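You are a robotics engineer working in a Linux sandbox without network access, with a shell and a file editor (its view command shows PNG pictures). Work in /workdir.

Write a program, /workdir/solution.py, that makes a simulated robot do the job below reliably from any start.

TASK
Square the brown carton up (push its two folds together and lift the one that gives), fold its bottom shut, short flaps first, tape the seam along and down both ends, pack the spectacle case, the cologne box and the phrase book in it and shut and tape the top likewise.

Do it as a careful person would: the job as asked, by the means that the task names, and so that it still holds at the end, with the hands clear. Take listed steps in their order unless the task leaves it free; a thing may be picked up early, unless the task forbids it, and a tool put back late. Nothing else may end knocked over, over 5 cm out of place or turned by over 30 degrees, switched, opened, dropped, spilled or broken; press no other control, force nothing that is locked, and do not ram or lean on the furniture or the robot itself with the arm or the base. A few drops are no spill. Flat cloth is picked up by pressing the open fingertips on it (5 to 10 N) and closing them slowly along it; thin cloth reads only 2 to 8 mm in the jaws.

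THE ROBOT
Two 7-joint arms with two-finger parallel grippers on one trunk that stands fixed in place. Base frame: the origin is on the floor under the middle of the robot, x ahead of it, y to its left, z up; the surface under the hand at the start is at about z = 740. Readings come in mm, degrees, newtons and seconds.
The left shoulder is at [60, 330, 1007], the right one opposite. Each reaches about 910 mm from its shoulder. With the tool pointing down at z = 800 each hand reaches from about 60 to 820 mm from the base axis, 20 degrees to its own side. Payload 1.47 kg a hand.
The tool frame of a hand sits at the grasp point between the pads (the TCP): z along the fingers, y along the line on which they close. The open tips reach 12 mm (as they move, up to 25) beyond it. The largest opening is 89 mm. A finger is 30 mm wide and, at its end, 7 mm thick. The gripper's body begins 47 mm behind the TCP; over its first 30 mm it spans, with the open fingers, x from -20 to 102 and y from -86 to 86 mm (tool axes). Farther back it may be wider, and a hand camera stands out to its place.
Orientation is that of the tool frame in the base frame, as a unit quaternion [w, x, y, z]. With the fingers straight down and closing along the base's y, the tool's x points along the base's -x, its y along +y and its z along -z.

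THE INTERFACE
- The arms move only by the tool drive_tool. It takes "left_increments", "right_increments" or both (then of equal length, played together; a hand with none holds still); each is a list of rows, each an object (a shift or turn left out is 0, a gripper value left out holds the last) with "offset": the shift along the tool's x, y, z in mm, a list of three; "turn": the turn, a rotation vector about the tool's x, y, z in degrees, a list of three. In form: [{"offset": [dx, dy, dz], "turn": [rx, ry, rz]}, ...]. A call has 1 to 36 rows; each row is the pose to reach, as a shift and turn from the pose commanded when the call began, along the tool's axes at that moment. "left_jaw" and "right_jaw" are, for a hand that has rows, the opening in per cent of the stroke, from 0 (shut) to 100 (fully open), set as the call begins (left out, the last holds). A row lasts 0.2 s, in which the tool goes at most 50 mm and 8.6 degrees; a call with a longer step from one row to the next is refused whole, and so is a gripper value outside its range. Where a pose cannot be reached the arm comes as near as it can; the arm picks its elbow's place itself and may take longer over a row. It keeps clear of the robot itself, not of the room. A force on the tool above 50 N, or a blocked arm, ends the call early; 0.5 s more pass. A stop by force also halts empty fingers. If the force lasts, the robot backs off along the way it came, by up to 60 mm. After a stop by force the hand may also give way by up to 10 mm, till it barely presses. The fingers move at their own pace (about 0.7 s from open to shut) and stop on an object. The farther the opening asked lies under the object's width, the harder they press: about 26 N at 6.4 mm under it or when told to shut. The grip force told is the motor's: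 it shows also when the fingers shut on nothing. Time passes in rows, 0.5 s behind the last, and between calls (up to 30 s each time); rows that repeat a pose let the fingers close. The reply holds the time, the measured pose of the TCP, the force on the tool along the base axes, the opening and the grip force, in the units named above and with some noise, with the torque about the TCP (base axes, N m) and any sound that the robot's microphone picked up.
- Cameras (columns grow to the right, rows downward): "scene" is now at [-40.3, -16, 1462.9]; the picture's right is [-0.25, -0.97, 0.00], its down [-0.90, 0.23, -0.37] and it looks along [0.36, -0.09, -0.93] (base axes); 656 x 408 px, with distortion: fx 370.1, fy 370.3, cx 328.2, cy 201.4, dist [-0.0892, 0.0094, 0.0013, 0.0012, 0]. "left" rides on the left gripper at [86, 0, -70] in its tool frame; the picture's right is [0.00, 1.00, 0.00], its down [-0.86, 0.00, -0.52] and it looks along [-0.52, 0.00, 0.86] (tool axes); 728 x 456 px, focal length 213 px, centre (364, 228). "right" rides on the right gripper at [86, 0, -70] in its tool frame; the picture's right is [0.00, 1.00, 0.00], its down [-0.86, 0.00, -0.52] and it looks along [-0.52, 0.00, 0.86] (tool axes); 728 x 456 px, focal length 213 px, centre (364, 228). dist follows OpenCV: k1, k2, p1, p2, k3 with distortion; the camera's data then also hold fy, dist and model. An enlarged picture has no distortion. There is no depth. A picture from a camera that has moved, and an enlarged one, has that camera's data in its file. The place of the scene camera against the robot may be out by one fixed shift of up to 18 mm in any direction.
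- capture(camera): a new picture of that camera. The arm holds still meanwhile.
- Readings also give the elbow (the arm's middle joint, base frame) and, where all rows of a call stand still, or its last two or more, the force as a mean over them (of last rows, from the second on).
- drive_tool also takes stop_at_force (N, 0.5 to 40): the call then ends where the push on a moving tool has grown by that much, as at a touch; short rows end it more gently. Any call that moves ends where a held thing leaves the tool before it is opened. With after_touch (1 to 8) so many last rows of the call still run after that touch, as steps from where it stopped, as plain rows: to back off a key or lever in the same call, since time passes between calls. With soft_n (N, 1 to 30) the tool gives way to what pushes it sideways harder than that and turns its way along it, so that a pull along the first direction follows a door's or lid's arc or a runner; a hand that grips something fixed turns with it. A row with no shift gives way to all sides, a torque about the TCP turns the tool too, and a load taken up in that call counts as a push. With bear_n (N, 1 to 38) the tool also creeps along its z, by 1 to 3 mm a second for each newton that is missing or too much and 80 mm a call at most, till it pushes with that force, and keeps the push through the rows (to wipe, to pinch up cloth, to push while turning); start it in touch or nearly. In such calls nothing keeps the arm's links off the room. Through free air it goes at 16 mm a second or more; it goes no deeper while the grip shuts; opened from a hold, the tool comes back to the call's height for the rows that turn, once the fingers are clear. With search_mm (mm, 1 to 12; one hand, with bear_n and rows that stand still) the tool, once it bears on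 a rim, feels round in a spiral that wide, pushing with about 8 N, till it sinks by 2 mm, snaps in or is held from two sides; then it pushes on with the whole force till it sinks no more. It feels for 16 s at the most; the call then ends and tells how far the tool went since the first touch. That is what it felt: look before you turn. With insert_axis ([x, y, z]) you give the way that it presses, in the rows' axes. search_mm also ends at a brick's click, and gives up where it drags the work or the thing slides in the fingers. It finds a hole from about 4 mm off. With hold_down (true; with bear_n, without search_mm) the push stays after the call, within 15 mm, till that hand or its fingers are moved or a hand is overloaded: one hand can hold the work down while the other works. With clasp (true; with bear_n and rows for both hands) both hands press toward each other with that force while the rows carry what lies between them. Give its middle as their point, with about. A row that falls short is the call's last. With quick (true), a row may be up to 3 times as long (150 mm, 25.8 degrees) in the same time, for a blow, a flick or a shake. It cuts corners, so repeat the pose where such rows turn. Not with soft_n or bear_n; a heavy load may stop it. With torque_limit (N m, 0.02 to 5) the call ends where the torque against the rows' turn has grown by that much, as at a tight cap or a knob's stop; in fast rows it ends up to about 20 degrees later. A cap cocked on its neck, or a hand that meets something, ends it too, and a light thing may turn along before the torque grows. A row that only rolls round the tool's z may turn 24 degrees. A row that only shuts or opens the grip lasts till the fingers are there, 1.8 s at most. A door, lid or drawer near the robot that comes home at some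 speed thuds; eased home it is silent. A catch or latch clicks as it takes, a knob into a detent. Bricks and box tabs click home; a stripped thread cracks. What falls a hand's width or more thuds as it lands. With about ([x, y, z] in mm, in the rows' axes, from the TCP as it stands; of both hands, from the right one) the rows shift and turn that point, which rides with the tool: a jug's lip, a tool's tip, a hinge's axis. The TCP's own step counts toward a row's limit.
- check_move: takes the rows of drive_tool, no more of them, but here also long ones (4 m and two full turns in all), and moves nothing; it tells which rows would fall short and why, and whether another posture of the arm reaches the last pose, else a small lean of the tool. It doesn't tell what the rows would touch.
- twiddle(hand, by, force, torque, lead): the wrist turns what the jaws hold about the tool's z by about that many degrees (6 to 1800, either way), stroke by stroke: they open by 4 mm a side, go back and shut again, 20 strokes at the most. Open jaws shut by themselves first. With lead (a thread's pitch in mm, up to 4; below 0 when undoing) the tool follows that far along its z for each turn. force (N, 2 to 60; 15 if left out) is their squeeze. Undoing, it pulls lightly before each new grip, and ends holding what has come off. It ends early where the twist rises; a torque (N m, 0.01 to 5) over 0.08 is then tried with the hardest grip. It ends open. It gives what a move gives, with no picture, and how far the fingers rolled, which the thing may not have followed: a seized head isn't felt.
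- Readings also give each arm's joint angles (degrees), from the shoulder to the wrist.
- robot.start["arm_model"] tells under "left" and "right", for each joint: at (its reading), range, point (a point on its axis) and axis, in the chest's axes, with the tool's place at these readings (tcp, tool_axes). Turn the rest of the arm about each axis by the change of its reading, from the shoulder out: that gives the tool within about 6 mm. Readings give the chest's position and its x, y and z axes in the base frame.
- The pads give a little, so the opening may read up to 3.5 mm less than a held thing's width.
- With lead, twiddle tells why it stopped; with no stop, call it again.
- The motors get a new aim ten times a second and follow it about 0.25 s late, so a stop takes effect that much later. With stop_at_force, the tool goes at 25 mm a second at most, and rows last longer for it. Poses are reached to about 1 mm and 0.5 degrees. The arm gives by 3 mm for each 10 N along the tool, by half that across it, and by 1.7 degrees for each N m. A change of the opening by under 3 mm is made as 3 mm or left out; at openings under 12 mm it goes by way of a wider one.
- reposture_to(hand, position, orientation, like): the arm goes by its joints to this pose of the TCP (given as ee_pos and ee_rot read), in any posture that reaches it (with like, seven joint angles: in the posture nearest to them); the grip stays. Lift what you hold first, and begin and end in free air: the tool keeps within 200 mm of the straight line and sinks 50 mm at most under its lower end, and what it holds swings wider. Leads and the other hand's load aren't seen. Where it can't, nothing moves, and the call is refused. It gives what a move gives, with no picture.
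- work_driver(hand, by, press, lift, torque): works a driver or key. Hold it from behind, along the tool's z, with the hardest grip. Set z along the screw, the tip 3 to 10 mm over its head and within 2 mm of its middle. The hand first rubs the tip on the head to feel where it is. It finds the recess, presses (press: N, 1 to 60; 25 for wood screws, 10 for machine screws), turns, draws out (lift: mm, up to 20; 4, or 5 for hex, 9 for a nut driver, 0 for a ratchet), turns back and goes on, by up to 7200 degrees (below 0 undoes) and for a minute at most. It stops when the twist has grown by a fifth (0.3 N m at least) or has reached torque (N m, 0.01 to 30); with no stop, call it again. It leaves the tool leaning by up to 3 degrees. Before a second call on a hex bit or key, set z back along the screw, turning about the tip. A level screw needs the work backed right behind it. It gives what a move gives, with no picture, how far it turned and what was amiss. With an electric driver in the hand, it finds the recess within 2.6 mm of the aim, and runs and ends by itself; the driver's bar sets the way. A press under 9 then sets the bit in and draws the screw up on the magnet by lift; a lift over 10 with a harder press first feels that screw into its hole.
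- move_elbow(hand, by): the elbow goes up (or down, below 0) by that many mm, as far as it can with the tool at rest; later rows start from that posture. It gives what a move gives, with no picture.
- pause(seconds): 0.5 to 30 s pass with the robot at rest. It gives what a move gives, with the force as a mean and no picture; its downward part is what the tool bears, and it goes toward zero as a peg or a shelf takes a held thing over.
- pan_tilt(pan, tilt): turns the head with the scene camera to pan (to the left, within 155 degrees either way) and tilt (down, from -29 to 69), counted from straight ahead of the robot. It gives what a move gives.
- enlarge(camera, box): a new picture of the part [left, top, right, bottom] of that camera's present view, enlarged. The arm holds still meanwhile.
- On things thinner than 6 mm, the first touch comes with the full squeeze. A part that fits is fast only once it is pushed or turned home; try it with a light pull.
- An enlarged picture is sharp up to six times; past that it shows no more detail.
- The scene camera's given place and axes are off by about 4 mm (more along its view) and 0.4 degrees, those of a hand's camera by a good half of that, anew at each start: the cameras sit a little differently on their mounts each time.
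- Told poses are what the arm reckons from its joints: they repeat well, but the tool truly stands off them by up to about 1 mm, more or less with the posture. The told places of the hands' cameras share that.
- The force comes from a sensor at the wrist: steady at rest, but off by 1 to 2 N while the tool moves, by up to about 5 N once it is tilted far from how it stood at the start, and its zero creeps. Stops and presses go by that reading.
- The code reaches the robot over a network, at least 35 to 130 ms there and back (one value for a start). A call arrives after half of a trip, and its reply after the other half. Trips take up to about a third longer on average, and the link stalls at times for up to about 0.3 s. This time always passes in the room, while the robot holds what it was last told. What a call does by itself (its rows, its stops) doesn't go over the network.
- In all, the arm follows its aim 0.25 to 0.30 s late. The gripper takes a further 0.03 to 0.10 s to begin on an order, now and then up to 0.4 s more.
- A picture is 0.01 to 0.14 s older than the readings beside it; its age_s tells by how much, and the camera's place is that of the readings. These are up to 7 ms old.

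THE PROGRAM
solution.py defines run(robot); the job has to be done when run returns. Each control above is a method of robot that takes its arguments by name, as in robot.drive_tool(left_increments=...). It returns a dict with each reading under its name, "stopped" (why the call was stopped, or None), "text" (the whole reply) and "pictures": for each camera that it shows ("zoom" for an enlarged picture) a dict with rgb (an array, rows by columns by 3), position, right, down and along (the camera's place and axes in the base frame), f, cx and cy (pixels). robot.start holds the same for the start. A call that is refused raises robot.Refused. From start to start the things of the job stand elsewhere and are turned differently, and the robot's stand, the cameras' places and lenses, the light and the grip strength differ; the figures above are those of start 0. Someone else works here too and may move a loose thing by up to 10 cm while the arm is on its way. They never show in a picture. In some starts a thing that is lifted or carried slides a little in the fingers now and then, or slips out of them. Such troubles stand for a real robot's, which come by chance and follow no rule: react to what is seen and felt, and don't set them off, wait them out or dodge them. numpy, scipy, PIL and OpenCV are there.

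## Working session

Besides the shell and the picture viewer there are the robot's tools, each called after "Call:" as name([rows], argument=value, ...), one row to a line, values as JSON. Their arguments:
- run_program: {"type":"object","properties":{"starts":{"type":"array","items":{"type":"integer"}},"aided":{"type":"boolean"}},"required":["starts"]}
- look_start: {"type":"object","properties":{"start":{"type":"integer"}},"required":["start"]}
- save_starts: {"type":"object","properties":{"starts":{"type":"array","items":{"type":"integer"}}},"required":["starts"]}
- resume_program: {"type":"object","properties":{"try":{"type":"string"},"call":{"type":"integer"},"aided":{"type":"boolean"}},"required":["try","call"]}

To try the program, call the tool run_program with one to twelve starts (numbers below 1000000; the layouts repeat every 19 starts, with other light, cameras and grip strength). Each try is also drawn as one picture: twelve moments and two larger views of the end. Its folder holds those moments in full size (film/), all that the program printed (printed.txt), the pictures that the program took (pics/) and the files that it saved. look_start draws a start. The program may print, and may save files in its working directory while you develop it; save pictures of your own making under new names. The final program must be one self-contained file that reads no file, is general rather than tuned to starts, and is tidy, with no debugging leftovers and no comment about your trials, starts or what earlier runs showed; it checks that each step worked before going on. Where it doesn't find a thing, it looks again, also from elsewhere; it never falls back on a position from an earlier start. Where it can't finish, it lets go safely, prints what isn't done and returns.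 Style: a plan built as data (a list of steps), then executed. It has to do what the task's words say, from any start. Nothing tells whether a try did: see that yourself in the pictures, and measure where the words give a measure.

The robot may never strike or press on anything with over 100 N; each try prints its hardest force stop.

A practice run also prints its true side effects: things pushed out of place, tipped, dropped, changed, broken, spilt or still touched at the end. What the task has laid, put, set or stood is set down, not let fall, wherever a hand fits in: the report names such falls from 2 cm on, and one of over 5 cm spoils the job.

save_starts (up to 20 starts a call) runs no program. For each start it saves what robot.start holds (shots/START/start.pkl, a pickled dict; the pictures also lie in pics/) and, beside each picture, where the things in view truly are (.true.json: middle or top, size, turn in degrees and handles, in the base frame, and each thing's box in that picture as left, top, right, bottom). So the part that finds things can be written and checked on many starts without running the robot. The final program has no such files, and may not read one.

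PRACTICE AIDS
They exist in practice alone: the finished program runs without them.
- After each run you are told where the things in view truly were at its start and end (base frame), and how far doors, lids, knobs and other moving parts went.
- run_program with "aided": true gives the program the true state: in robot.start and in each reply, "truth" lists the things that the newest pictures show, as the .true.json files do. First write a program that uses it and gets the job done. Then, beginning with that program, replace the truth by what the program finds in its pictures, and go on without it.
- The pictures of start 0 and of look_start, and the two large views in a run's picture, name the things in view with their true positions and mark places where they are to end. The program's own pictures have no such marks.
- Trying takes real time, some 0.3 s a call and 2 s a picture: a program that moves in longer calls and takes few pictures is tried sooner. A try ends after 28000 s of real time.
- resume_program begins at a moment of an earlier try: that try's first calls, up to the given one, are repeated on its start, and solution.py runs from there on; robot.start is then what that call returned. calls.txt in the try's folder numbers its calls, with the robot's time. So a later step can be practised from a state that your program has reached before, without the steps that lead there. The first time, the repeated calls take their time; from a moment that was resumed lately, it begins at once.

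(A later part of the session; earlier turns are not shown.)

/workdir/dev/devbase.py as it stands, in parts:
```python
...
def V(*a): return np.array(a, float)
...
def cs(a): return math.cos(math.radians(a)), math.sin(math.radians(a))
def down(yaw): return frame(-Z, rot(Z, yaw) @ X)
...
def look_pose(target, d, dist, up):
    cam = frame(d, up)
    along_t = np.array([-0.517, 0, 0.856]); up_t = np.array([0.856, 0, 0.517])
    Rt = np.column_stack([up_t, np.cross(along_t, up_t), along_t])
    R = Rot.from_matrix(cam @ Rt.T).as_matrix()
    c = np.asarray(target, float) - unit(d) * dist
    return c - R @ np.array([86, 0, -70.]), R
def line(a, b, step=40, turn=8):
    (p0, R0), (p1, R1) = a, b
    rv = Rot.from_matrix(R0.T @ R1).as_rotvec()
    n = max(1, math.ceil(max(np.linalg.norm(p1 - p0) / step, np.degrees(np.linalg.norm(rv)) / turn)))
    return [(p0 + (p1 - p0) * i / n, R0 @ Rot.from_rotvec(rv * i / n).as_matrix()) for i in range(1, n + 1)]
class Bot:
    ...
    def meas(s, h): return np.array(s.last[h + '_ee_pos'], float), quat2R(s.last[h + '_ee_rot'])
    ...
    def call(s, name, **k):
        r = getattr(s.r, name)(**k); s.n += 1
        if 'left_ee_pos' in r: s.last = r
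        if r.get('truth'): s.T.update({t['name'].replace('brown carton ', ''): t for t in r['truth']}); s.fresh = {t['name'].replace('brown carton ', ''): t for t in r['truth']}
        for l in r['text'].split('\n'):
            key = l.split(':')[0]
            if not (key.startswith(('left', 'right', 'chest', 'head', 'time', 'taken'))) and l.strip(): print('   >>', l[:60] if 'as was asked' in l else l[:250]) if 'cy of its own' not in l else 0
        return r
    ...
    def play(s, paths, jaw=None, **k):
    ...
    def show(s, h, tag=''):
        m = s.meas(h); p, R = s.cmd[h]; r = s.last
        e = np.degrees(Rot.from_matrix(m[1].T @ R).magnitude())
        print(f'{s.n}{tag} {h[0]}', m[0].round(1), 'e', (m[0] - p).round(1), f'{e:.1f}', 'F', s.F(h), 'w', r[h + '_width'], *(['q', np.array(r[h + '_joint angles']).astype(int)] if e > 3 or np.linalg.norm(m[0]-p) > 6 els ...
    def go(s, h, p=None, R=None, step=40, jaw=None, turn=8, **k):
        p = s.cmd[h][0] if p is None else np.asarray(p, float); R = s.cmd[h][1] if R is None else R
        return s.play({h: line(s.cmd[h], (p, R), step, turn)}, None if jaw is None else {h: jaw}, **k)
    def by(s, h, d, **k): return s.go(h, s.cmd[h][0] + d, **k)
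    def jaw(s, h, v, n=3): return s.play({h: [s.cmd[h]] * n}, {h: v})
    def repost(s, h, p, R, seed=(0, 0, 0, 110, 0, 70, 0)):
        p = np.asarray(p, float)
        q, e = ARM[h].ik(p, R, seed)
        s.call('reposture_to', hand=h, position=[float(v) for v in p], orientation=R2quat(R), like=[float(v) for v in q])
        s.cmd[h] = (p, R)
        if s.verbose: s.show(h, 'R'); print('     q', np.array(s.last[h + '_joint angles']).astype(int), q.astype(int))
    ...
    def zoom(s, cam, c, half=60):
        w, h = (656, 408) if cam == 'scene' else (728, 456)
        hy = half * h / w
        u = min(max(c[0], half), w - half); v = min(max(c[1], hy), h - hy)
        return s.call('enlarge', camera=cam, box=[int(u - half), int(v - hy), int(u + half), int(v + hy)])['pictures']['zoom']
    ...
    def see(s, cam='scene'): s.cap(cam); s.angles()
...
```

```bash
cd /workdir; dev/r 3 450
```

```text
20:23:41
runs/006_start1
1R l [389.9  87.3 864. ] e [-0.1  0.3  0. ] 0.3 F [ 0.  -0.1  0.1] w 88.7
     q [ 23  -2  12 138   1  44  35] [ 15  -2  20 138   1  44  35]
2R r [ 389.6 -307.2  864.1] e [-0.4 -0.2  0.1] 0.2 F [0.3 0.3 0.1] w 88.7
     q [  2 -18   1 153   0  44   3] [  1 -17   2 153   0  44   3]
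3 l [389.9  87.3 864.3] e [-0.1  0.3  0.3] 0.3 F [-0.2 -0.1  0. ] w 0.0
3 r [ 389.8 -307.1  864.3] e [-0.2 -0.1  0.3] 0.2 F [0.3 0.4 0. ] w 0.0
5 l [390.5  76.9 766.4] e [ 0.5 -0.1  0.4] 0.2 F [-0.2  0.2  0.2] w 0.0
5 r [ 390.2 -297.1  766.2] e [ 0.2 -0.1  0.2] 0.1 F [ 0.  -0.4  0.4] w 0.0
6 l [390.5  74.6 766.3] e [ 0.5 -2.4  0.3] 0.9 F [-0.6 15.   5.3] w 0.0
6 r [ 389.4 -293.   765.9] e [-0.6  4.  -0.1] 0.5 F [ -0.7 -15.6   1.7] w 0.0
   wall 2 ? | B lrfb 0 ? 0 0 | T 0 ? 0 0 ([390.0, -35.0, 742.0], -90.0, 0)
8 l [389.6  75.6 777.7] e [-1.1  6.2 -1.7] 1.2 F [ 0.  15.2 -0.4] w 0.0 q [ 25  11  12 139  -5  30  42]
8 r [ 389.4 -292.3  765.5] e [-0.2 -4.8  0.2] 0.5 F [  0.  -15.   -0.5] w 0.0
   wall 2 ? | B lrfb 0 ? 0 0 | T 0 ? 0 0 ([389.0, -34.0, 749.0], -90.0, 2)
10 l [389.9  74.5 798.3] e [0.3 4.2 0.5] 1.2 F [ 0.  15.4  0.5] w 0.0
10 r [ 389.1 -292.2  765. ] e [-0.3 -5.1 -0.7] 0.6 F [  0.1 -15.   -1.5] w 0.0
   wall 2 ? | B lrfb 0 ? 0 0 | T 0 ? 0 0 ([389.0, -35.0, 764.0], -90.0, 5)
12 l [390.3  73.8 818.7] e [0.4 4.7 0.6] 1.0 F [-0.3 14.8  1.5] w 0.0
12 r [ 388.  -290.7  764.7] e [-1.1 -3.8 -0.8] 0.6 F [  0.1 -14.5  -2.3] w 0.0
   wall 2 ? | B lrfb 0 ? 0 0 | T 0 ? 0 0 ([389.0, -34.0, 778.0], -90.0, 9)
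14 l [391.   73.4 817.1] e [ 0.6  4.8 -1.1] 1.8 F [ 0.  24.3  2.7] w 0.0
14 r [ 387.4 -289.4  764.5] e [-0.6 -3.8 -1. ] 0.9 F [ -0.3 -24.6  -2.6] w 0.0
   wall 2 ? | B lrfb 0 ? 0 0 | T 0 ? 0 0 ([389.0, -33.0, 776.0], -90.0, 9)
16 l [390.   73.  818.8] e [-1.   8.1  2.6] 1.0 F [ 0.2 14.6  1.5] w 0.0 q [ 24   5  13 138  -2  37  40]
16 r [ 388.  -290.   764.7] e [ 0.5 -9.2 -0.7] 0.4 F [ -0.4 -14.7  -2.4] w 0.0 q [  4   0   3 157  -1  22   8]
   wall 2 ? | B lrfb 0 ? 0 0 | T 0 ? 0 0 ([389.0, -34.0, 777.0], -90.0, 9)
```

View /tmp/s.png

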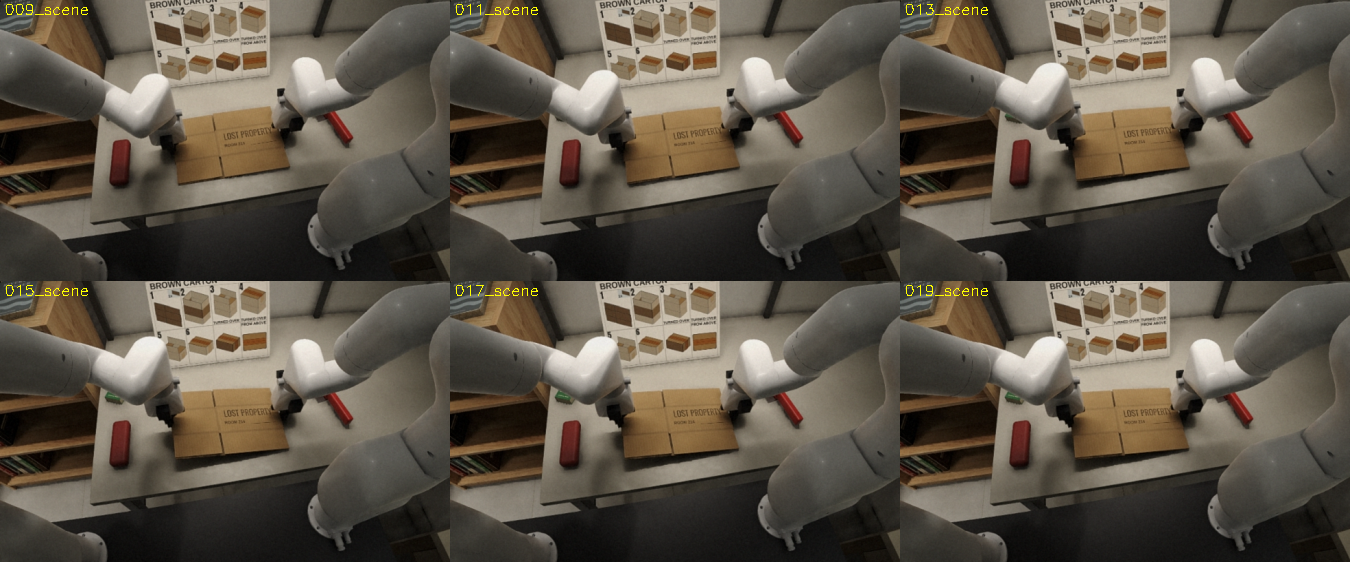

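```bash
cd /workdir; cat > dev/e3.py <<'EOF'
def run(robot):
    b = Bot(robot)
    c = V(390, -40, 740)
    Lf = c + V(0, 107, 0); Rf = c + V(0, -247, 0)
    b.repost('right', V(400, -450, 1000), down(0))
    t = Lf + V(-48, -5, 5)
    b.repost('left', *look_pose(t, [1, -0.25, -0.55], 200, [0, 0, -1]), seed=(20, 0, 0, 140, 0, 40, -140))
    b.zoom('left', (364, 228), 61)
    b.repost('left', V(400, 0, 950), down(0)); b.jaw('left', 0)
    t = Rf + V(-48, 5, 5)
    b.repost('right', *look_pose(t, [1, 0.25, -0.55], 200, [0, 0, -1]), seed=(20, 0, 0, 140, 0, 40, -140))
    b.zoom('right', (364, 228), 61)
    b.repost('left', V(450, 0, 1000), down(0))
    b.repost('right', *look_pose(V(450, 0, 1030), [0, 1, 0], 330, [0, 0, 1]))
    b.zoom('right', (364, 228), 120)
    b.go('left', R=down(90))
    b.zoom('right', (364, 228), 120)
    b.jaw('left', 100)
    b.zoom('right', (364, 228), 120)
    b.go('left', R=down(90) ); b.jaw('left', 40)
    b.zoom('right', (364, 228), 120)
EOF
cat dev/devbase.py dev/e3.py > solution.py
```

```text
(no output)
```

Call:
run_program(starts=[1])

```text
start 1: the program crashed; ended at 12 s after 6 calls; force stops 0; side effects: none; picture: runs/007_start1/film.png
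truly, at the start (base frame, mm): brown carton middle [390.0, -40.0, 742.0], turned -90.0 degrees; spectacle case middle [370.0, 235.0, 757.0], turned -2.0 degrees; brown carton inside top [348.0, -40.0, 813.0], turned -90.0 degrees; cologne box middle [584.0, 142.0, 758.0], turned -100.0 degrees; phrase book middle [579.0, 252.0, 753.0], turned -113.0 degrees; brown carton back top flap middle [474.0, -180.0, 751.0], turned to 0.0 degrees (shut 90.0, open 0.0); brown carton back wall middle [390.0, -180.0, 751.0], turned to 178.0 degrees (shut 90.0, open 0.0); brown carton front top flap middle [474.0, -40.0, 742.0], turned to 0.0 degrees (shut 90.0, open 0.0); brown carton back bottom flap middle [306.0, -180.0, 751.0], turned to 0.0 degrees (shut 90.0, open 0.0); brown carton left top flap middle [470.0, -5.0, 748.0], turned to 0.0 degrees (shut 90.0, open 0.0); brown carton left wall middle [390.0, -5.0, 748.0], turned to 2.0 degrees (shut 90.0, open 0.0); brown carton front bottom flap middle [306.0, -40.0, 742.0], turned to 0.0 degrees (shut 90.0, open 0.0); brown carton left bottom flap middle [310.0, -5.0, 748.0], turned to 0.0 degrees (shut 90.0, open 0.0); carton leaflet middle [759.0, -110.0, 873.0], turned -90.0 degrees; red tape gun middle [464.0, -446.0, 769.0], turned 10.0 degrees; grey paperback book middle [730.0, 470.0, 1055.0], turned -84.0 degrees
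truly, at the end (base frame, mm): brown carton middle [390.0, -40.0, 742.0], turned -90.0 degrees; spectacle case middle [370.0, 235.0, 757.0], turned -2.0 degrees; brown carton inside top [348.0, -40.0, 813.0], turned -90.0 degrees; cologne box middle [584.0, 142.0, 758.0], turned -100.0 degrees; phrase book middle [579.0, 252.0, 753.0], turned -113.0 degrees; brown carton left wall middle [390.0, -5.0, 748.0], turned to 2.0 degrees (shut 90.0, open 0.0); brown carton left top flap middle [470.0, -5.0, 748.0], turned to 0.0 degrees (shut 90.0, open 0.0); brown carton left bottom flap middle [310.0, -5.0, 748.0], turned to 0.0 degrees (shut 90.0, open 0.0); brown carton front top flap middle [474.0, -40.0, 742.0], turned to 0.0 degrees (shut 90.0, open 0.0); brown carton front bottom flap middle [306.0, -40.0, 742.0], turned to 0.0 degrees (shut 90.0, open 0.0); red tape gun middle [464.0, -446.0, 769.0], turned 10.0 degrees; brown carton back wall middle [390.0, -180.0, 751.0], turned to 178.0 degrees (shut 90.0, open 0.0); brown carton back top flap middle [474.0, -180.0, 751.0], turned to 0.0 degrees (shut 90.0, open 0.0); brown carton back bottom flap middle [306.0, -180.0, 751.0], turned to 0.0 degrees (shut 90.0, open 0.0); brown carton right wall middle [390.0, -215.0, 744.0], turned to 2.0 degrees (shut 90.0, open 0.0); brown carton right top flap middle [470.0, -215.0, 744.0], turned to -0.0 degrees (shut 90.0, open 0.0)
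truly, parts that move: brown carton back top flap turns from 90 (shut) to 0 (open) degrees: 0 at the start, 0 to 0 on the way, 0 at the end; brown carton back wall turns from 90 (shut) to 0 (open) degrees: 178 at the start, 178 to 178 on the way, 178 at the end; brown carton front top flap turns from 90 (shut) to 0 (open) degrees: 0 at the start, 0 to 0 on the way, 0 at the end; brown carton back bottom flap turns from 90 (shut) to 0 (open) degrees: 0 at the start, 0 to 0 on the way, 0 at the end; brown carton left top flap turns from 90 (shut) to 0 (open) degrees: 0 at the start, 0 to 0 on the way, 0 at the end; brown carton left wall turns from 90 (shut) to 0 (open) degrees: 2 at the start, 2 to 2 on the way, 2 at the end; brown carton front bottom flap turns from 90 (shut) to 0 (open) degrees: 0 at the start, 0 to 0 on the way, 0 at the end; brown carton left bottom flap turns from 90 (shut) to 0 (open) degrees: 0 at the start, 0 to 0 on the way, 0 at the end
Traceback (most recent call last):
  File "solution.py", line 142, in run
    b.repost('right', *look_pose(t, [1, 0.25, -0.55], 200, [0, 0, -1]), seed=(20, 0, 0, 140, 0, 40, -140))
    ~~~~~~~~^^^^^^^^^^^^^^^^^^^^^^^^^^^^^^^^^^^^^^^^^^^^^^^^^^^^^^^^^^^^^^^^^^^^^^^^^^^^^^^^^^^^^^^^^^^^^^
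  File "solution.py", line 113, in repost
    s.call('reposture_to', hand=h, position=[float(v) for v in p], orientation=R2quat(R), like=[float(v) for v in q])
    ~~~~~~^^^^^^^^^^^^^^^^^^^^^^^^^^^^^^^^^^^^^^^^^^^^^^^^^^^^^^^^^^^^^^^^^^^^^^^^^^^^^^^^^^^^^^^^^^^^^^^^^^^^^^^^^^^
  File "solution.py", line 77, in call
    r = getattr(s.r, name)(**k); s.n += 1
Refused: it found no way there; nothing moved
```

```bash
cd /workdir; dev/r 2 728
```

```text
20:32:08
runs/007_start1
1R r [ 400.4 -450.2 1000. ] e [ 0.4 -0.2  0. ] 0.4 F [-0.1 -0.1  0. ] w 88.7
     q [ -8 -22  -9 133  -3  68 -16] [ -8 -22  -9 133  -3  69 -15]
2R l [276.8  78.1 822.9] e [-0.4 -0.1 -0.1] 0.3 F [1.8 0.6 0.6] w 88.7
     q [   9  -26   47  172  -34    3 -101] [   9  -26   47  172  -32    3 -104]
4R l [400.3   0.  949.7] e [ 0.3  0.  -0.3] 0.2 F [-0.2 -0.2 -0.1] w 88.7
     q [ 15   2  29 117  -1  60  45] [ 19   1  24 117   0  60  44]
5 l [400.1   0.  949.6] e [ 0.1  0.  -0.4] 0.1 F [-0.3 -0.2 -0.1] w 0.0
```

View /tmp/s.png

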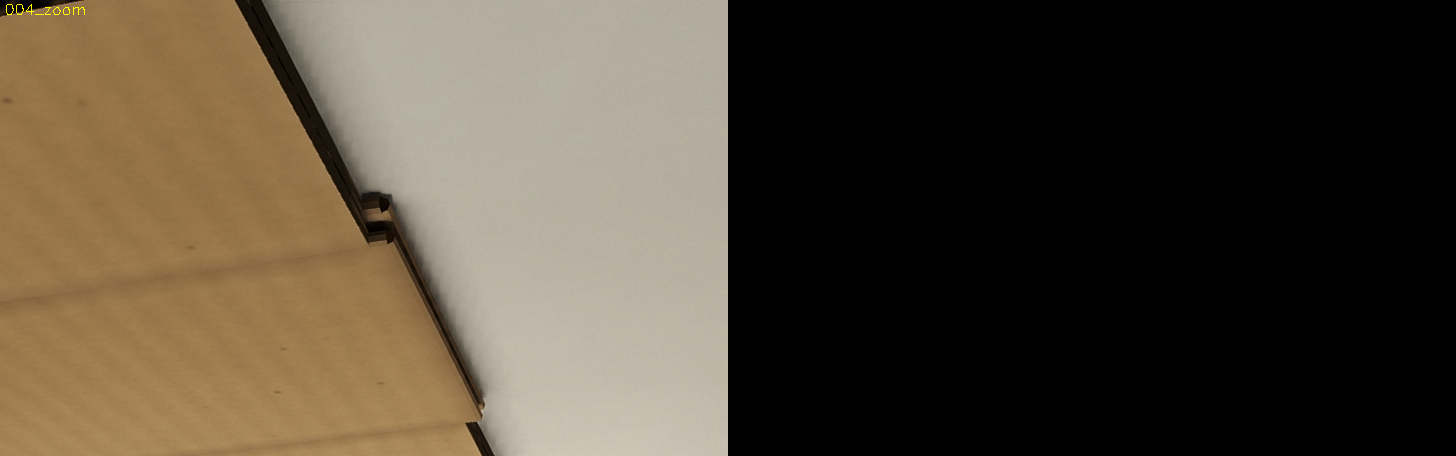

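```bash
cd /workdir; python3 -c "
from PIL import Image
im=Image.open('runs/007_start1/pics/004_zoom.png').crop((330,170,430,270)).rotate(180).resize((500,500),Image.BICUBIC).point(lambda v:int(255*(v/255)**0.6)); im.save('/tmp/c.png')"
cat > dev/e3.py <<'EOF'
def run(robot):
    b = Bot(robot)
    b.repost('left', V(450, 0, 1000), down(0)); b.jaw('left', 0)
    b.repost('right', *look_pose(V(450, 0, 1040), [0, 1, 0], 330, [0, 0, -1]), seed=(0, 0, 0, 120, -60, 60, -90))
    b.zoom('right', (364, 228), 120)
    b.go('left', R=down(90))
    b.zoom('right', (364, 228), 120)
    b.jaw('left', 100)
    b.zoom('right', (364, 228), 120)
    b.go('left', R=down(0) )
    b.zoom('right', (364, 228), 120)
EOF
cat dev/devbase.py dev/e3.py > solution.py
```

```text
(no output)
```

Call:
resume_program(try="007_start1", call=5, aided=true)

```text
start 1: the program ran to its end; ended at 25 s after 10 calls; force stops 0; side effects: none; picture: runs/008_start1/film.png
truly, at the start (base frame, mm): brown carton middle [390.0, -40.0, 742.0], turned -90.0 degrees; spectacle case middle [370.0, 235.0, 757.0], turned -2.0 degrees; brown carton inside top [348.0, -40.0, 813.0], turned -90.0 degrees; cologne box middle [584.0, 142.0, 758.0], turned -100.0 degrees; phrase book middle [579.0, 252.0, 753.0], turned -113.0 degrees; brown carton back top flap middle [474.0, -180.0, 751.0], turned to 0.0 degrees (shut 90.0, open 0.0); brown carton back wall middle [390.0, -180.0, 751.0], turned to 178.0 degrees (shut 90.0, open 0.0); brown carton front top flap middle [474.0, -40.0, 742.0], turned to 0.0 degrees (shut 90.0, open 0.0); brown carton back bottom flap middle [306.0, -180.0, 751.0], turned to 0.0 degrees (shut 90.0, open 0.0); brown carton left top flap middle [470.0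, -5.0, 748.0], turned to 0.0 degrees (shut 90.0, open 0.0); brown carton left wall middle [390.0, -5.0, 748.0], turned to 2.0 degrees (shut 90.0, open 0.0); brown carton front bottom flap middle [306.0, -40.0, 742.0], turned to 0.0 degrees (shut 90.0, open 0.0); brown carton left bottom flap middle [310.0, -5.0, 748.0], turned to 0.0 degrees (shut 90.0, open 0.0); carton leaflet middle [759.0, -110.0, 873.0], turned -90.0 degrees; red tape gun middle [464.0, -446.0, 769.0], turned 10.0 degrees; grey paperback book middle [730.0, 470.0, 1055.0], turned -84.0 degrees
truly, at the end (base frame, mm): brown carton middle [390.0, -40.0, 742.0], turned -90.0 degrees; spectacle case middle [370.0, 235.0, 757.0], turned -2.0 degrees; brown carton inside top [348.0, -40.0, 813.0], turned -90.0 degrees; cologne box middle [584.0, 142.0, 758.0], turned -100.0 degrees; phrase book middle [579.0, 252.0, 753.0], turned -113.0 degrees; brown carton left top flap middle [470.0, -5.0, 748.0], turned to 0.0 degrees (shut 90.0, open 0.0); brown carton left wall middle [390.0, -5.0, 748.0], turned to 2.0 degrees (shut 90.0, open 0.0); brown carton front top flap middle [474.0, -40.0, 742.0], turned to 0.0 degrees (shut 90.0, open 0.0); brown carton left bottom flap middle [310.0, -5.0, 748.0], turned to 0.0 degrees (shut 90.0, open 0.0); brown carton front bottom flap middle [306.0, -40.0, 742.0], turned to 0.0 degrees (shut 90.0, open 0.0); brown carton back top flap middle [474.0, -180.0, 751.0], turned to 0.0 degrees (shut 90.0, open 0.0); brown carton back wall middle [390.0, -180.0, 751.0], turned to 178.0 degrees (shut 90.0, open 0.0); brown carton back bottom flap middle [306.0, -180.0, 751.0], turned to 0.0 degrees (shut 90.0, open 0.0); carton leaflet middle [759.0, -110.0, 873.0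], turned -90.0 degrees; red tape gun middle [464.0, -446.0, 769.0], turned 10.0 degrees
truly, parts that move: brown carton back top flap turns from 90 (shut) to 0 (open) degrees: 0 at the start, 0 to 0 on the way, 0 at the end; brown carton back wall turns from 90 (shut) to 0 (open) degrees: 178 at the start, 178 to 178 on the way, 178 at the end; brown carton front top flap turns from 90 (shut) to 0 (open) degrees: 0 at the start, 0 to 0 on the way, 0 at the end; brown carton back bottom flap turns from 90 (shut) to 0 (open) degrees: 0 at the start, 0 to 0 on the way, 0 at the end; brown carton left top flap turns from 90 (shut) to 0 (open) degrees: 0 at the start, 0 to 0 on the way, 0 at the end; brown carton left wall turns from 90 (shut) to 0 (open) degrees: 2 at the start, 2 to 2 on the way, 2 at the end; brown carton front bottom flap turns from 90 (shut) to 0 (open) degrees: 0 at the start, 0 to 0 on the way, 0 at the end; brown carton left bottom flap turns from 90 (shut) to 0 (open) degrees: 0 at the start, 0 to 0 on the way, 0 at the end
```

```bash
cd /workdir; dev/r 2 728 5-99
```

```text
20:33:02
runs/008_start1
1R l [ 450.8    0.  1000.8] e [0.8 0.  0.8] 0.0 F [-0.3  0.2 -0.2] w 0.0
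     q [ 14   7  27 103  -3  70  43] [ 19   7  22 103  -2  69  42]
2 l [ 450.2   -0.1 1000.5] e [ 0.2 -0.1  0.5] 0.1 F [-0.4  0.3 -0.3] w 0.0
3R r [ 450.3 -225.5 1077.9] e [0.3 0.1 0.5] 0.2 F [0.6 0.6 0.7] w 88.7
     q [  86   32 -118  123   72  116   51] [ 173 -114   15  108  -75  146 -173]
5 l [ 450.1   -0.2 1000.3] e [ 0.1 -0.2  0.3] 0.2 F [-0.3 -0.1 -0.2] w 0.0
7 l [ 449.9   -0.2 1000.3] e [-0.1 -0.2  0.3] 0.2 F [-0.1 -0.1 -0.1] w 88.7
9 l [ 450.2   -0.1 1000.5] e [ 0.2 -0.1  0.5] 0.2 F [-0.2 -0.1  0. ] w 88.7
```

View /tmp/s.png

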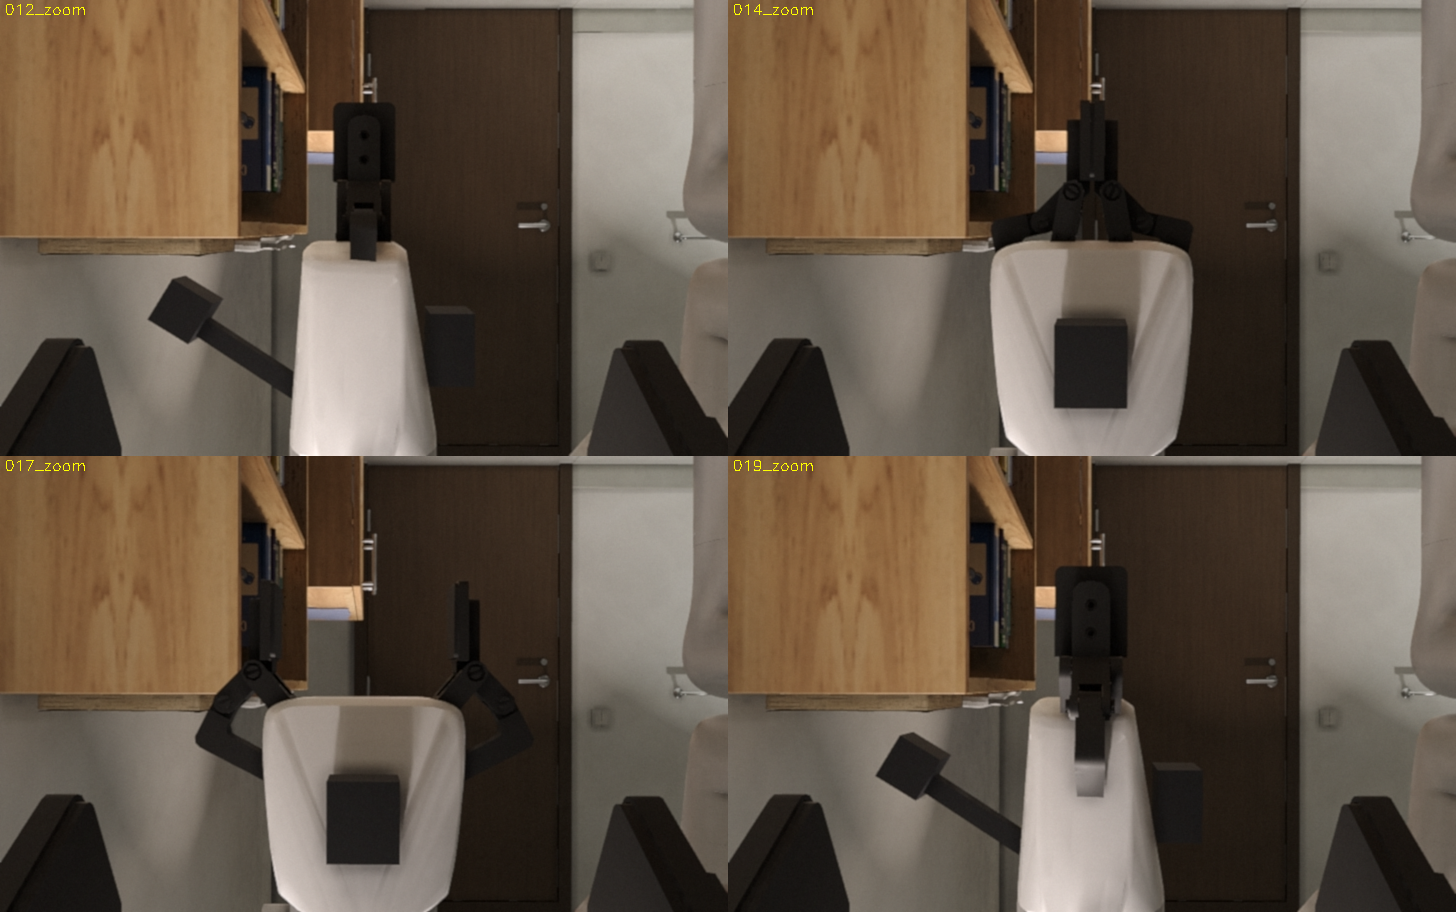

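View /tmp/c.png

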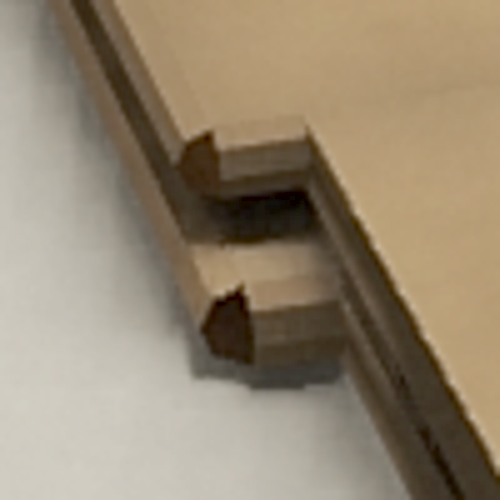

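```bash
cd /workdir
cat > dev/e3.py <<'EOF'
def run(robot):
    b = Bot(robot)
    c = V(390, -40, 740)
    Lf = c + V(0, 107, 0); Rf = c + V(0, -247, 0)
    TIP = 22
    def tip(p, R): return (p - R[:, 2] * TIP + R[:, 0] * 15, R)
    RL = down(90); RR = down(-90)
    b.repost('left', *tip(Lf + V(0, 10, 100), RL), seed=(20,0,0,130,0,50,-60)); b.repost('right', *tip(Rf + V(0, -10, 100), RR), seed=(0,0,0,130,0,50,-90))
    b.play({h: [b.cmd[h]] * 2 for h in b.cmd}, {'left': 50, 'right': 50})
    b.call('pan_tilt', pan=-10, tilt=58)
    b.play({'left': line(b.cmd['left'], tip(Lf + V(0, 6, 8), RL), 15), 'right': line(b.cmd['right'], tip(Rf + V(0, -6, 8), RR), 15)})
    for h in b.cmd:
        b.by(h, V(0, 0, -15), step=1, stop_at_force=3); b.by(h, V(0, 0, 1))
    def clasp(dl, dr, n, f):
        b.play({h: [(b.cmd[h][0] + d * (i + 1) / n, b.cmd[h][1]) for i in range(n)] for h, d in (('left', dl), ('right', dr))}, clasp=True, bear_n=f)
        for h in b.cmd:
            F = b.F(h); b.cmd[h] = (b.meas(h)[0] - F * V(.35, .35, .35), b.cmd[h][1])
        b.see()
        return b.T['left wall']['now'] > 6
    O = V(0, 0, 0)
    for a in [(O, O, 10, 12), (O, O, 10, 22), (15 * Z, O, 10, 22), (20 * Z, O, 10, 22), (O, O, 10, 32), (-35 * Z, O, 10, 22), (O, 20 * Z, 10, 22), (O, 20 * Z, 10, 22)]:
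        if clasp(*a): break
EOF
cat dev/devbase.py dev/e3.py > solution.py
```

```text
(no output)
```

Call:
run_program(starts=[1], aided=true)

```text
start 1: the program ran to its end; ended at 33 s after 17 calls; force stops 0; side effects: lost carton is still touched; lost carton right is still touched; lost carton back is still touched; lost carton left is still touched; picture: runs/009_start1/film.png
truly, at the start (base frame, mm): brown carton middle [390.0, -40.0, 742.0], turned -90.0 degrees; spectacle case middle [370.0, 235.0, 757.0], turned -2.0 degrees; brown carton inside top [348.0, -40.0, 813.0], turned -90.0 degrees; cologne box middle [584.0, 142.0, 758.0], turned -100.0 degrees; phrase book middle [579.0, 252.0, 753.0], turned -113.0 degrees; brown carton back top flap middle [474.0, -180.0, 751.0], turned to 0.0 degrees (shut 90.0, open 0.0); brown carton back wall middle [390.0, -180.0, 751.0], turned to 178.0 degrees (shut 90.0, open 0.0); brown carton front top flap middle [474.0, -40.0, 742.0], turned to 0.0 degrees (shut 90.0, open 0.0); brown carton back bottom flap middle [306.0, -180.0, 751.0], turned to 0.0 degrees (shut 90.0, open 0.0); brown carton left top flap middle [470.0, -5.0, 748.0], turned to 0.0 degrees (shut 90.0, open 0.0); brown carton left wall middle [390.0, -5.0, 748.0], turned to 2.0 degrees (shut 90.0, open 0.0); brown carton front bottom flap middle [306.0, -40.0, 742.0], turned to 0.0 degrees (shut 90.0, open 0.0); brown carton left bottom flap middle [310.0, -5.0, 748.0], turned to 0.0 degrees (shut 90.0, open 0.0); carton leaflet middle [759.0, -110.0, 873.0], turned -90.0 degrees; red tape gun middle [464.0, -446.0, 769.0], turned 10.0 degrees; grey paperback book middle [730.0, 470.0, 1055.0], turned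 -84.0 degrees
truly, at the end (base frame, mm): brown carton middle [389.0, -38.0, 757.0], turned -90.0 degrees; spectacle case middle [370.0, 235.0, 757.0], turned -2.0 degrees; brown carton inside top [347.0, -49.0, 828.0], turned -90.0 degrees; cologne box middle [584.0, 142.0, 758.0], turned -100.0 degrees; phrase book middle [579.0, 252.0, 753.0], turned -113.0 degrees; brown carton left wall middle [389.0, -4.0, 779.0], turned to 10.3 degrees (shut 90.0, open 0.0); brown carton right wall middle [389.0, -212.0, 744.0], turned to 10.3 degrees (shut 90.0, open 0.0); brown carton left top flap middle [469.0, -4.0, 779.0], turned to 0.0 degrees (shut 90.0, open 0.0); brown carton left bottom flap middle [309.0, -4.0, 779.0], turned to 0.0 degrees (shut 90.0, open 0.0); brown carton right top flap middle [469.0, -212.0, 744.0], turned to -0.0 degrees (shut 90.0, open 0.0); brown carton right bottom flap middle [309.0, -212.0, 744.0], turned to 0.0 degrees (shut 90.0, open 0.0); brown carton back wall middle [389.0, -178.0, 765.0], turned to 169.7 degrees (shut 90.0, open 0.0); brown carton back top flap middle [473.0, -178.0, 765.0], turned to 0.0 degrees (shut 90.0, open 0.0); brown carton back bottom flap middle [305.0, -178.0, 765.0], turned to 0.0 degrees (shut 90.0, open 0.0); brown carton front top flap middle [473.0, -38.0, 757.0], turned to 0.0 degrees (shut 90.0, open 0.0); brown carton front bottom flap middle [305.0, -38.0, 757.0], turned to 0.0 degrees (shut 90.0, open 0.0)
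truly, parts that move: brown carton back top flap turns from 90 (shut) to 0 (open) degrees: 0 at the start, 0 to 0 on the way, 0 at the end; brown carton back wall turns from 90 (shut) to 0 (open) degrees: 178 at the start, 169.7 to 178 on the way, 169.7 at the end; brown carton front top flap turns from 90 (shut) to 0 (open) degrees: 0 at the start, 0 to 0 on the way, 0 at the end; brown carton back bottom flap turns from 90 (shut) to 0 (open) degrees: 0 at the start, 0 to 0 on the way, 0 at the end; brown carton left top flap turns from 90 (shut) to 0 (open) degrees: 0 at the start, 0 to 0 on the way, 0 at the end; brown carton left wall turns from 90 (shut) to 0 (open) degrees: 2 at the start, 2 to 10.3 on the way, 10.3 at the end; brown carton front bottom flap turns from 90 (shut) to 0 (open) degrees: 0 at the start, 0 to 0 on the way, 0 at the end; brown carton left bottom flap turns from 90 (shut) to 0 (open) degrees: 0 at the start, 0 to 0 on the way, 0 at the end
```

```bash
cd /workdir; dev/r 3 450
```

```text
20:35:38
runs/009_start1
1R l [390.3  92.3 862.3] e [0.3 0.3 0.3] 0.1 F [-0.3 -0.1  0.1] w 88.7
     q [ 33  -2   2 139   0  43 125] [ 24  -2  11 139   0  43 125]
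2R r [ 390.2 -312.3  862. ] e [ 0.2 -0.3  0. ] 0.4 F [0.  0.3 0.2] w 88.7
     q [ -8 -18  11 153   5  43  88] [-10 -18  13 153   6  44  88]
3 l [390.4  92.3 862.4] e [0.4 0.3 0.4] 0.2 F [-0.1 -0.1  0. ] w 44.5
3 r [ 389.8 -312.4  861.8] e [-0.2 -0.4 -0.2] 0.4 F [0.  0.4 0.1] w 44.9
5 l [389.6  88.2 769.7] e [-0.4  0.2 -0.3] 0.1 F [-0.1 -0.3  0.2] w 44.5
5 r [ 389.8 -308.1  769.9] e [-0.2 -0.1 -0.1] 0.3 F [0.  0.1 0.1] w 44.9
   >> stopped in row 9 (left hand): the force on the tool changed 
6 l [390.4  88.  763.7] e [0. 0. 0.] 0.0 F [ 0.  -0.2  0.4] w 44.5
7 l [390.2  87.9 764.7] e [-0.2 -0.1  0. ] 0.0 F [ 0.  -0.1 -0.3] w 44.5
   >> stopped in row 10 (right hand): the force on the tool change
8 r [ 390.2 -308.   763.8] e [0. 0. 0.] 0.0 F [0.2 0.  0.4] w 44.9
9 r [ 389.7 -307.9  764.7] e [-0.5  0.1 -0.1] 0.0 F [ 0.2  0.1 -0.1] w 44.9
10 l [390.2  80.3 764.5] e [ 0.  -7.5 -0.2] 0.8 F [ 0.1 12.   4.8] w 44.5 q [ 34  12   2 140  -1  27 128]
10 r [ 389.3 -298.6  765. ] e [-0.9  9.4  0.2] 0.4 F [  0.3 -13.6   0.3] w 44.9 q [ -8   0  13 157   0  22  96]
   wall 2 ? | B lrfb 0 ? 0 0 | T 0 ? 0 0 ([390.0, -39.0, 742.0], -90.0, 0)
12 l [390.3  80.3 764.4] e [0.1 4.2 1.6] 1.4 F [-1.2 20.   8.1] w 44.9
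12 r [ 389.  -298.3  765.1] e [-0.2 -4.5  0.2] 0.6 F [  0.2 -22.8   0.6] w 44.9
   wall 2 ? | B lrfb 0 ? 0 0 | T 0 ? 0 0 ([390.0, -39.0, 742.0], -90.0, 0)
14 l [389.2  81.7 774.8] e [-1.5  8.4 -1.8] 1.9 F [ 0.  22.9 -0.2] w 44.5 q [ 34  11   2 139  -2  30 129]
14 r [ 388.8 -296.4  764.5] e [-0.1 -6.1 -0.4] 0.7 F [ -0.7 -22.7  -0.3] w 44.9 q [ -8   0  14 157  -1  21  97]
   wall 4 ? | B lrfb 0 ? 0 0 | T 0 ? 0 0 ([388.0, -37.0, 747.0], -90.0, 3)
16 l [389.7  80.1 795.7] e [0.5 6.4 0.8] 1.7 F [-0.1 21.5  1.4] w 44.5 q [ 34   8   2 139  -2  34 129]
16 r [ 388.7 -296.4  764.2] e [-0.3 -7.9 -0.4] 0.6 F [ -0.1 -21.7  -0.8] w 44.9 q [ -8   0  14 157  -1  21  97]
   wall 10 ? | B lrfb 0 0 0 0 | T 0 ? 0 0 ([389.0, -38.0, 757.0], -90.0, 9)
```

```bash
cd /workdir
cat > dev/e3.py <<'EOF'
def run(robot):
    b = Bot(robot)
    def clasp(dl, dr, n, f):
        b.play({h: [(b.cmd[h][0] + d * (i + 1) / n, b.cmd[h][1]) for i in range(n)] for h, d in (('left', dl), ('right', dr))}, clasp=True, bear_n=f)
        for h in b.cmd:
            F = b.F(h); b.cmd[h] = (b.meas(h)[0] - F * V(.35, .35, .35), b.cmd[h][1])
        b.see()
    O = V(0, 0, 0)
    clasp(O, O, 6, 8)
    def arc(a0, a1):
        p0 = b.cmd['left'][0].copy(); c0, s0 = cs(a0)
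        b.play({'left': [(p0 + 210 * V(0, cs(a)[0] - c0, cs(a)[1] - s0), b.cmd['left'][1]) for a in np.linspace(a0, a1, 9)[1:]] }); b.show('right'); b.see()
    arc(9, 20); arc(20, 35); arc(35, 50); arc(50, 62)
    for i in range(4):
        b.by('left', V(0, 10, 0), step=3); b.see()
    b.by('left', V(0, 30, 40)); b.see()
    b.call('pause', seconds=10); b.see()
EOF
cat dev/devbase.py dev/e3.py > solution.py
```

```text
(no output)
```

Call:
resume_program(try="009_start1", call=16, aided=true)

```text
start 1: the program ran to its end; ended at 62 s after 22 calls; force stops 0; side effects: none; picture: runs/010_start1/film.png
truly, at the start (base frame, mm): brown carton middle [390.0, -40.0, 742.0], turned -90.0 degrees; spectacle case middle [370.0, 235.0, 757.0], turned -2.0 degrees; brown carton inside top [348.0, -40.0, 813.0], turned -90.0 degrees; cologne box middle [584.0, 142.0, 758.0], turned -100.0 degrees; phrase book middle [579.0, 252.0, 753.0], turned -113.0 degrees; brown carton back top flap middle [474.0, -180.0, 751.0], turned to 0.0 degrees (shut 90.0, open 0.0); brown carton back wall middle [390.0, -180.0, 751.0], turned to 178.0 degrees (shut 90.0, open 0.0); brown carton front top flap middle [474.0, -40.0, 742.0], turned to 0.0 degrees (shut 90.0, open 0.0); brown carton back bottom flap middle [306.0, -180.0, 751.0], turned to 0.0 degrees (shut 90.0, open 0.0); brown carton left top flap middle [470.0, -5.0, 748.0], turned to 0.0 degrees (shut 90.0, open 0.0); brown carton left wall middle [390.0, -5.0, 748.0], turned to 2.0 degrees (shut 90.0, open 0.0); brown carton front bottom flap middle [306.0, -40.0, 742.0], turned to 0.0 degrees (shut 90.0, open 0.0); brown carton left bottom flap middle [310.0, -5.0, 748.0], turned to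 0.0 degrees (shut 90.0, open 0.0); carton leaflet middle [759.0, -110.0, 873.0], turned -90.0 degrees; red tape gun middle [464.0, -446.0, 769.0], turned 10.0 degrees; grey paperback book middle [730.0, 470.0, 1055.0], turned -84.0 degrees
truly, at the end (base frame, mm): brown carton middle [391.0, -26.0, 742.0], turned -90.0 degrees; spectacle case middle [370.0, 235.0, 757.0], turned -2.0 degrees; brown carton inside top [349.0, -25.0, 813.0], turned -90.0 degrees; cologne box middle [584.0, 142.0, 758.0], turned -100.0 degrees; phrase book middle [579.0, 252.0, 753.0], turned -113.0 degrees; brown carton right top flap middle [470.0, -198.0, 766.0], turned to 0.1 degrees (shut 90.0, open 0.0); brown carton right bottom flap middle [310.0, -197.0, 766.0], turned to 0.3 degrees (shut 90.0, open 0.0); brown carton back wall middle [390.0, -157.0, 794.0], turned to 159.9 degrees (shut 90.0, open 0.0); brown carton back top flap middle [474.0, -158.0, 794.0], turned to 0.0 degrees (shut 90.0, open 0.0); brown carton back bottom flap middle [306.0, -157.0, 794.0], turned to 0.0 degrees (shut 90.0, open 0.0); red tape gun middle [464.0, -446.0, 769.0], turned 10.0 degrees; brown carton left wall middle [391.0, 14.0, 770.0], turned to 20.1 degrees (shut 90.0, open 0.0); brown carton left bottom flap middle [311.0, 15.0, 769.0], turned to 0.3 degrees (shut 90.0, open 0.0); brown carton left top flap middle [471.0, 14.0, 769.0], turned to 0.3 degrees (shut 90.0, open 0.0); brown carton front bottom flap middle [307.0, -25.0, 742.0], turned to 0.0 degrees (shut 90.0, open 0.0); brown carton front top flap middle [475.0, -26.0, 742.0], turned to 0.0 degrees (shut 90.0, open 0.0)
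truly, parts that move: brown carton back top flap turns from 90 (shut) to 0 (open) degrees: 0 at the start, 0 to 0 on the way, 0 at the end; brown carton back wall turns from 90 (shut) to 0 (open) degrees: 178 at the start, 116.8 to 178 on the way, 159.9 at the end; brown carton front top flap turns from 90 (shut) to 0 (open) degrees: 0 at the start, 0 to 0 on the way, 0 at the end; brown carton back bottom flap turns from 90 (shut) to 0 (open) degrees: 0 at the start, 0 to 0 on the way, 0 at the end; brown carton left top flap turns from 90 (shut) to 0 (open) degrees: 0 at the start, 0 to 0.3 on the way, 0.3 at the end; brown carton left wall turns from 90 (shut) to 0 (open) degrees: 2 at the start, 2 to 63.2 on the way, 20.1 at the end; brown carton front bottom flap turns from 90 (shut) to 0 (open) degrees: 0 at the start, 0 to 0 on the way, 0 at the end; brown carton left bottom flap turns from 90 (shut) to 0 (open) degrees: 0 at the start, 0 to 0.3 on the way, 0.3 at the end
```

```bash
cd /workdir; dev/r 4 400
```

```text
20:37:50
runs/010_start1
1 l [389.9  79.  798.3] e [ 0.  -1.1  2.5] 1.0 F [-0.1  7.7 -0.2] w 44.5
1 r [ 389.6 -297.8  763.8] e [ 0.8 -1.2 -0.4] 0.5 F [-0.3 -7.6 -0.1] w 44.9
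   wall 10 ? | B lrfb 0 0 0 0 | T 0 ? 0 0 ([390.0, -39.0, 759.0], -90.0, 9)
3 l [389.5  70.4 838.9] e [-0.4  4.2  1.6] 1.0 F [0.1 9.  1. ] w 44.5
3 r [ 389.5 -298.7  763.7] e [-0.2 -3.6 -0.1] 0.4 F [-0.5 -9.9  0.3] w 44.9
   wall 18 ? | B lrfb 0 0 0 0 | T 0 ? 0 0 ([389.0, -44.0, 782.0], -90.0, 19)
5 l [389.8  44.7 888.8] e [-0.1  3.8  2.8] 1.4 F [-0.3  6.1  2.6] w 44.5
5 r [ 389.7 -297.5  763.7] e [-0.  -2.4 -0.1] 0.3 F [-0.1 -6.7 -0.1] w 44.9
   wall 37 ? | B lrfb 0 0 0 0 | T 0 ? 0 0 ([389.0, -55.0, 804.0], -90.0, 36)
7 l [389.1   7.2 930.5] e [-0.8  3.3  4.1] 1.4 F [-0.1  3.3  1.4] w 44.5
7 r [ 389.6 -296.5  763.6] e [-0.1 -1.4 -0.2] 0.4 F [-0.4 -3.7  0.2] w 44.9
   wall 54 54 | B lrfb 0 0 0 0 | T 0 ? 0 0 ([389.0, -73.0, 825.0], -90.0, 52)
9 l [388.3 -29.9 956.3] e [-1.6  2.6  5.4] 1.7 F [0.1 2.2 0.8] w 44.5 q [ 39   3   8 114   0  61 138]
9 r [ 389.5 -295.6  763.7] e [-0.2 -0.5 -0.1] 0.5 F [-0.3 -2.   0.4] w 44.9
   wall 63 63 | B lrfb 0 0 0 0 | T 0 ? 0 0 ([389.0, -89.0, 838.0], -90.0, 64)
11 l [388.6 -19.7 955.6] e [-1.3  2.8  4.7] 1.7 F [-0.1  1.3  0.3] w 44.5
   wall 58 58 | B lrfb 0 0 0 0 | T 0 ? 0 0 ([389.0, -84.0, 840.0], -90.0, 61)
13 l [388.1  -9.3 955.6] e [-1.8  3.2  4.7] 1.7 F [-0.2  0.8  0.2] w 44.5
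   wall 51 51 | B lrfb 0 0 0 0 | T 0 ? 0 0 ([388.0, -79.0, 843.0], -90.0, 57)
15 l [388.2   0.8 954.7] e [-1.7  3.3  3.8] 1.6 F [-0.3  0.8  0. ] w 44.5
   wall 45 45 | B lrfb 0 0 0 0 | T 0 ? 0 0 ([389.0, -75.0, 846.0], -90.0, 53)
17 l [387.9  10.1 955. ] e [-2.   2.6  4.1] 1.6 F [-0.4  0.3 -0.2] w 44.5
   wall 38 38 | B lrfb 0 0 0 0 | T 0 ? 0 0 ([388.0, -71.0, 850.0], -90.0, 50)
   >> heard: thud
19 l [387.3  41.4 993. ] e [-2.6  3.9  2.1] 1.7 F [-0.3 -0.3 -0.5] w 44.5
   wall 20 ? | B lrfb 0 0 0 0 | T 0 ? 0 0 ([391.0, -26.0, 742.0], -90.0, 0)
   wall 20 ? | B lrfb 0 0 0 0 | T 0 ? 0 0 ([391.0, -26.0, 742.0], -90.0, 0)
```

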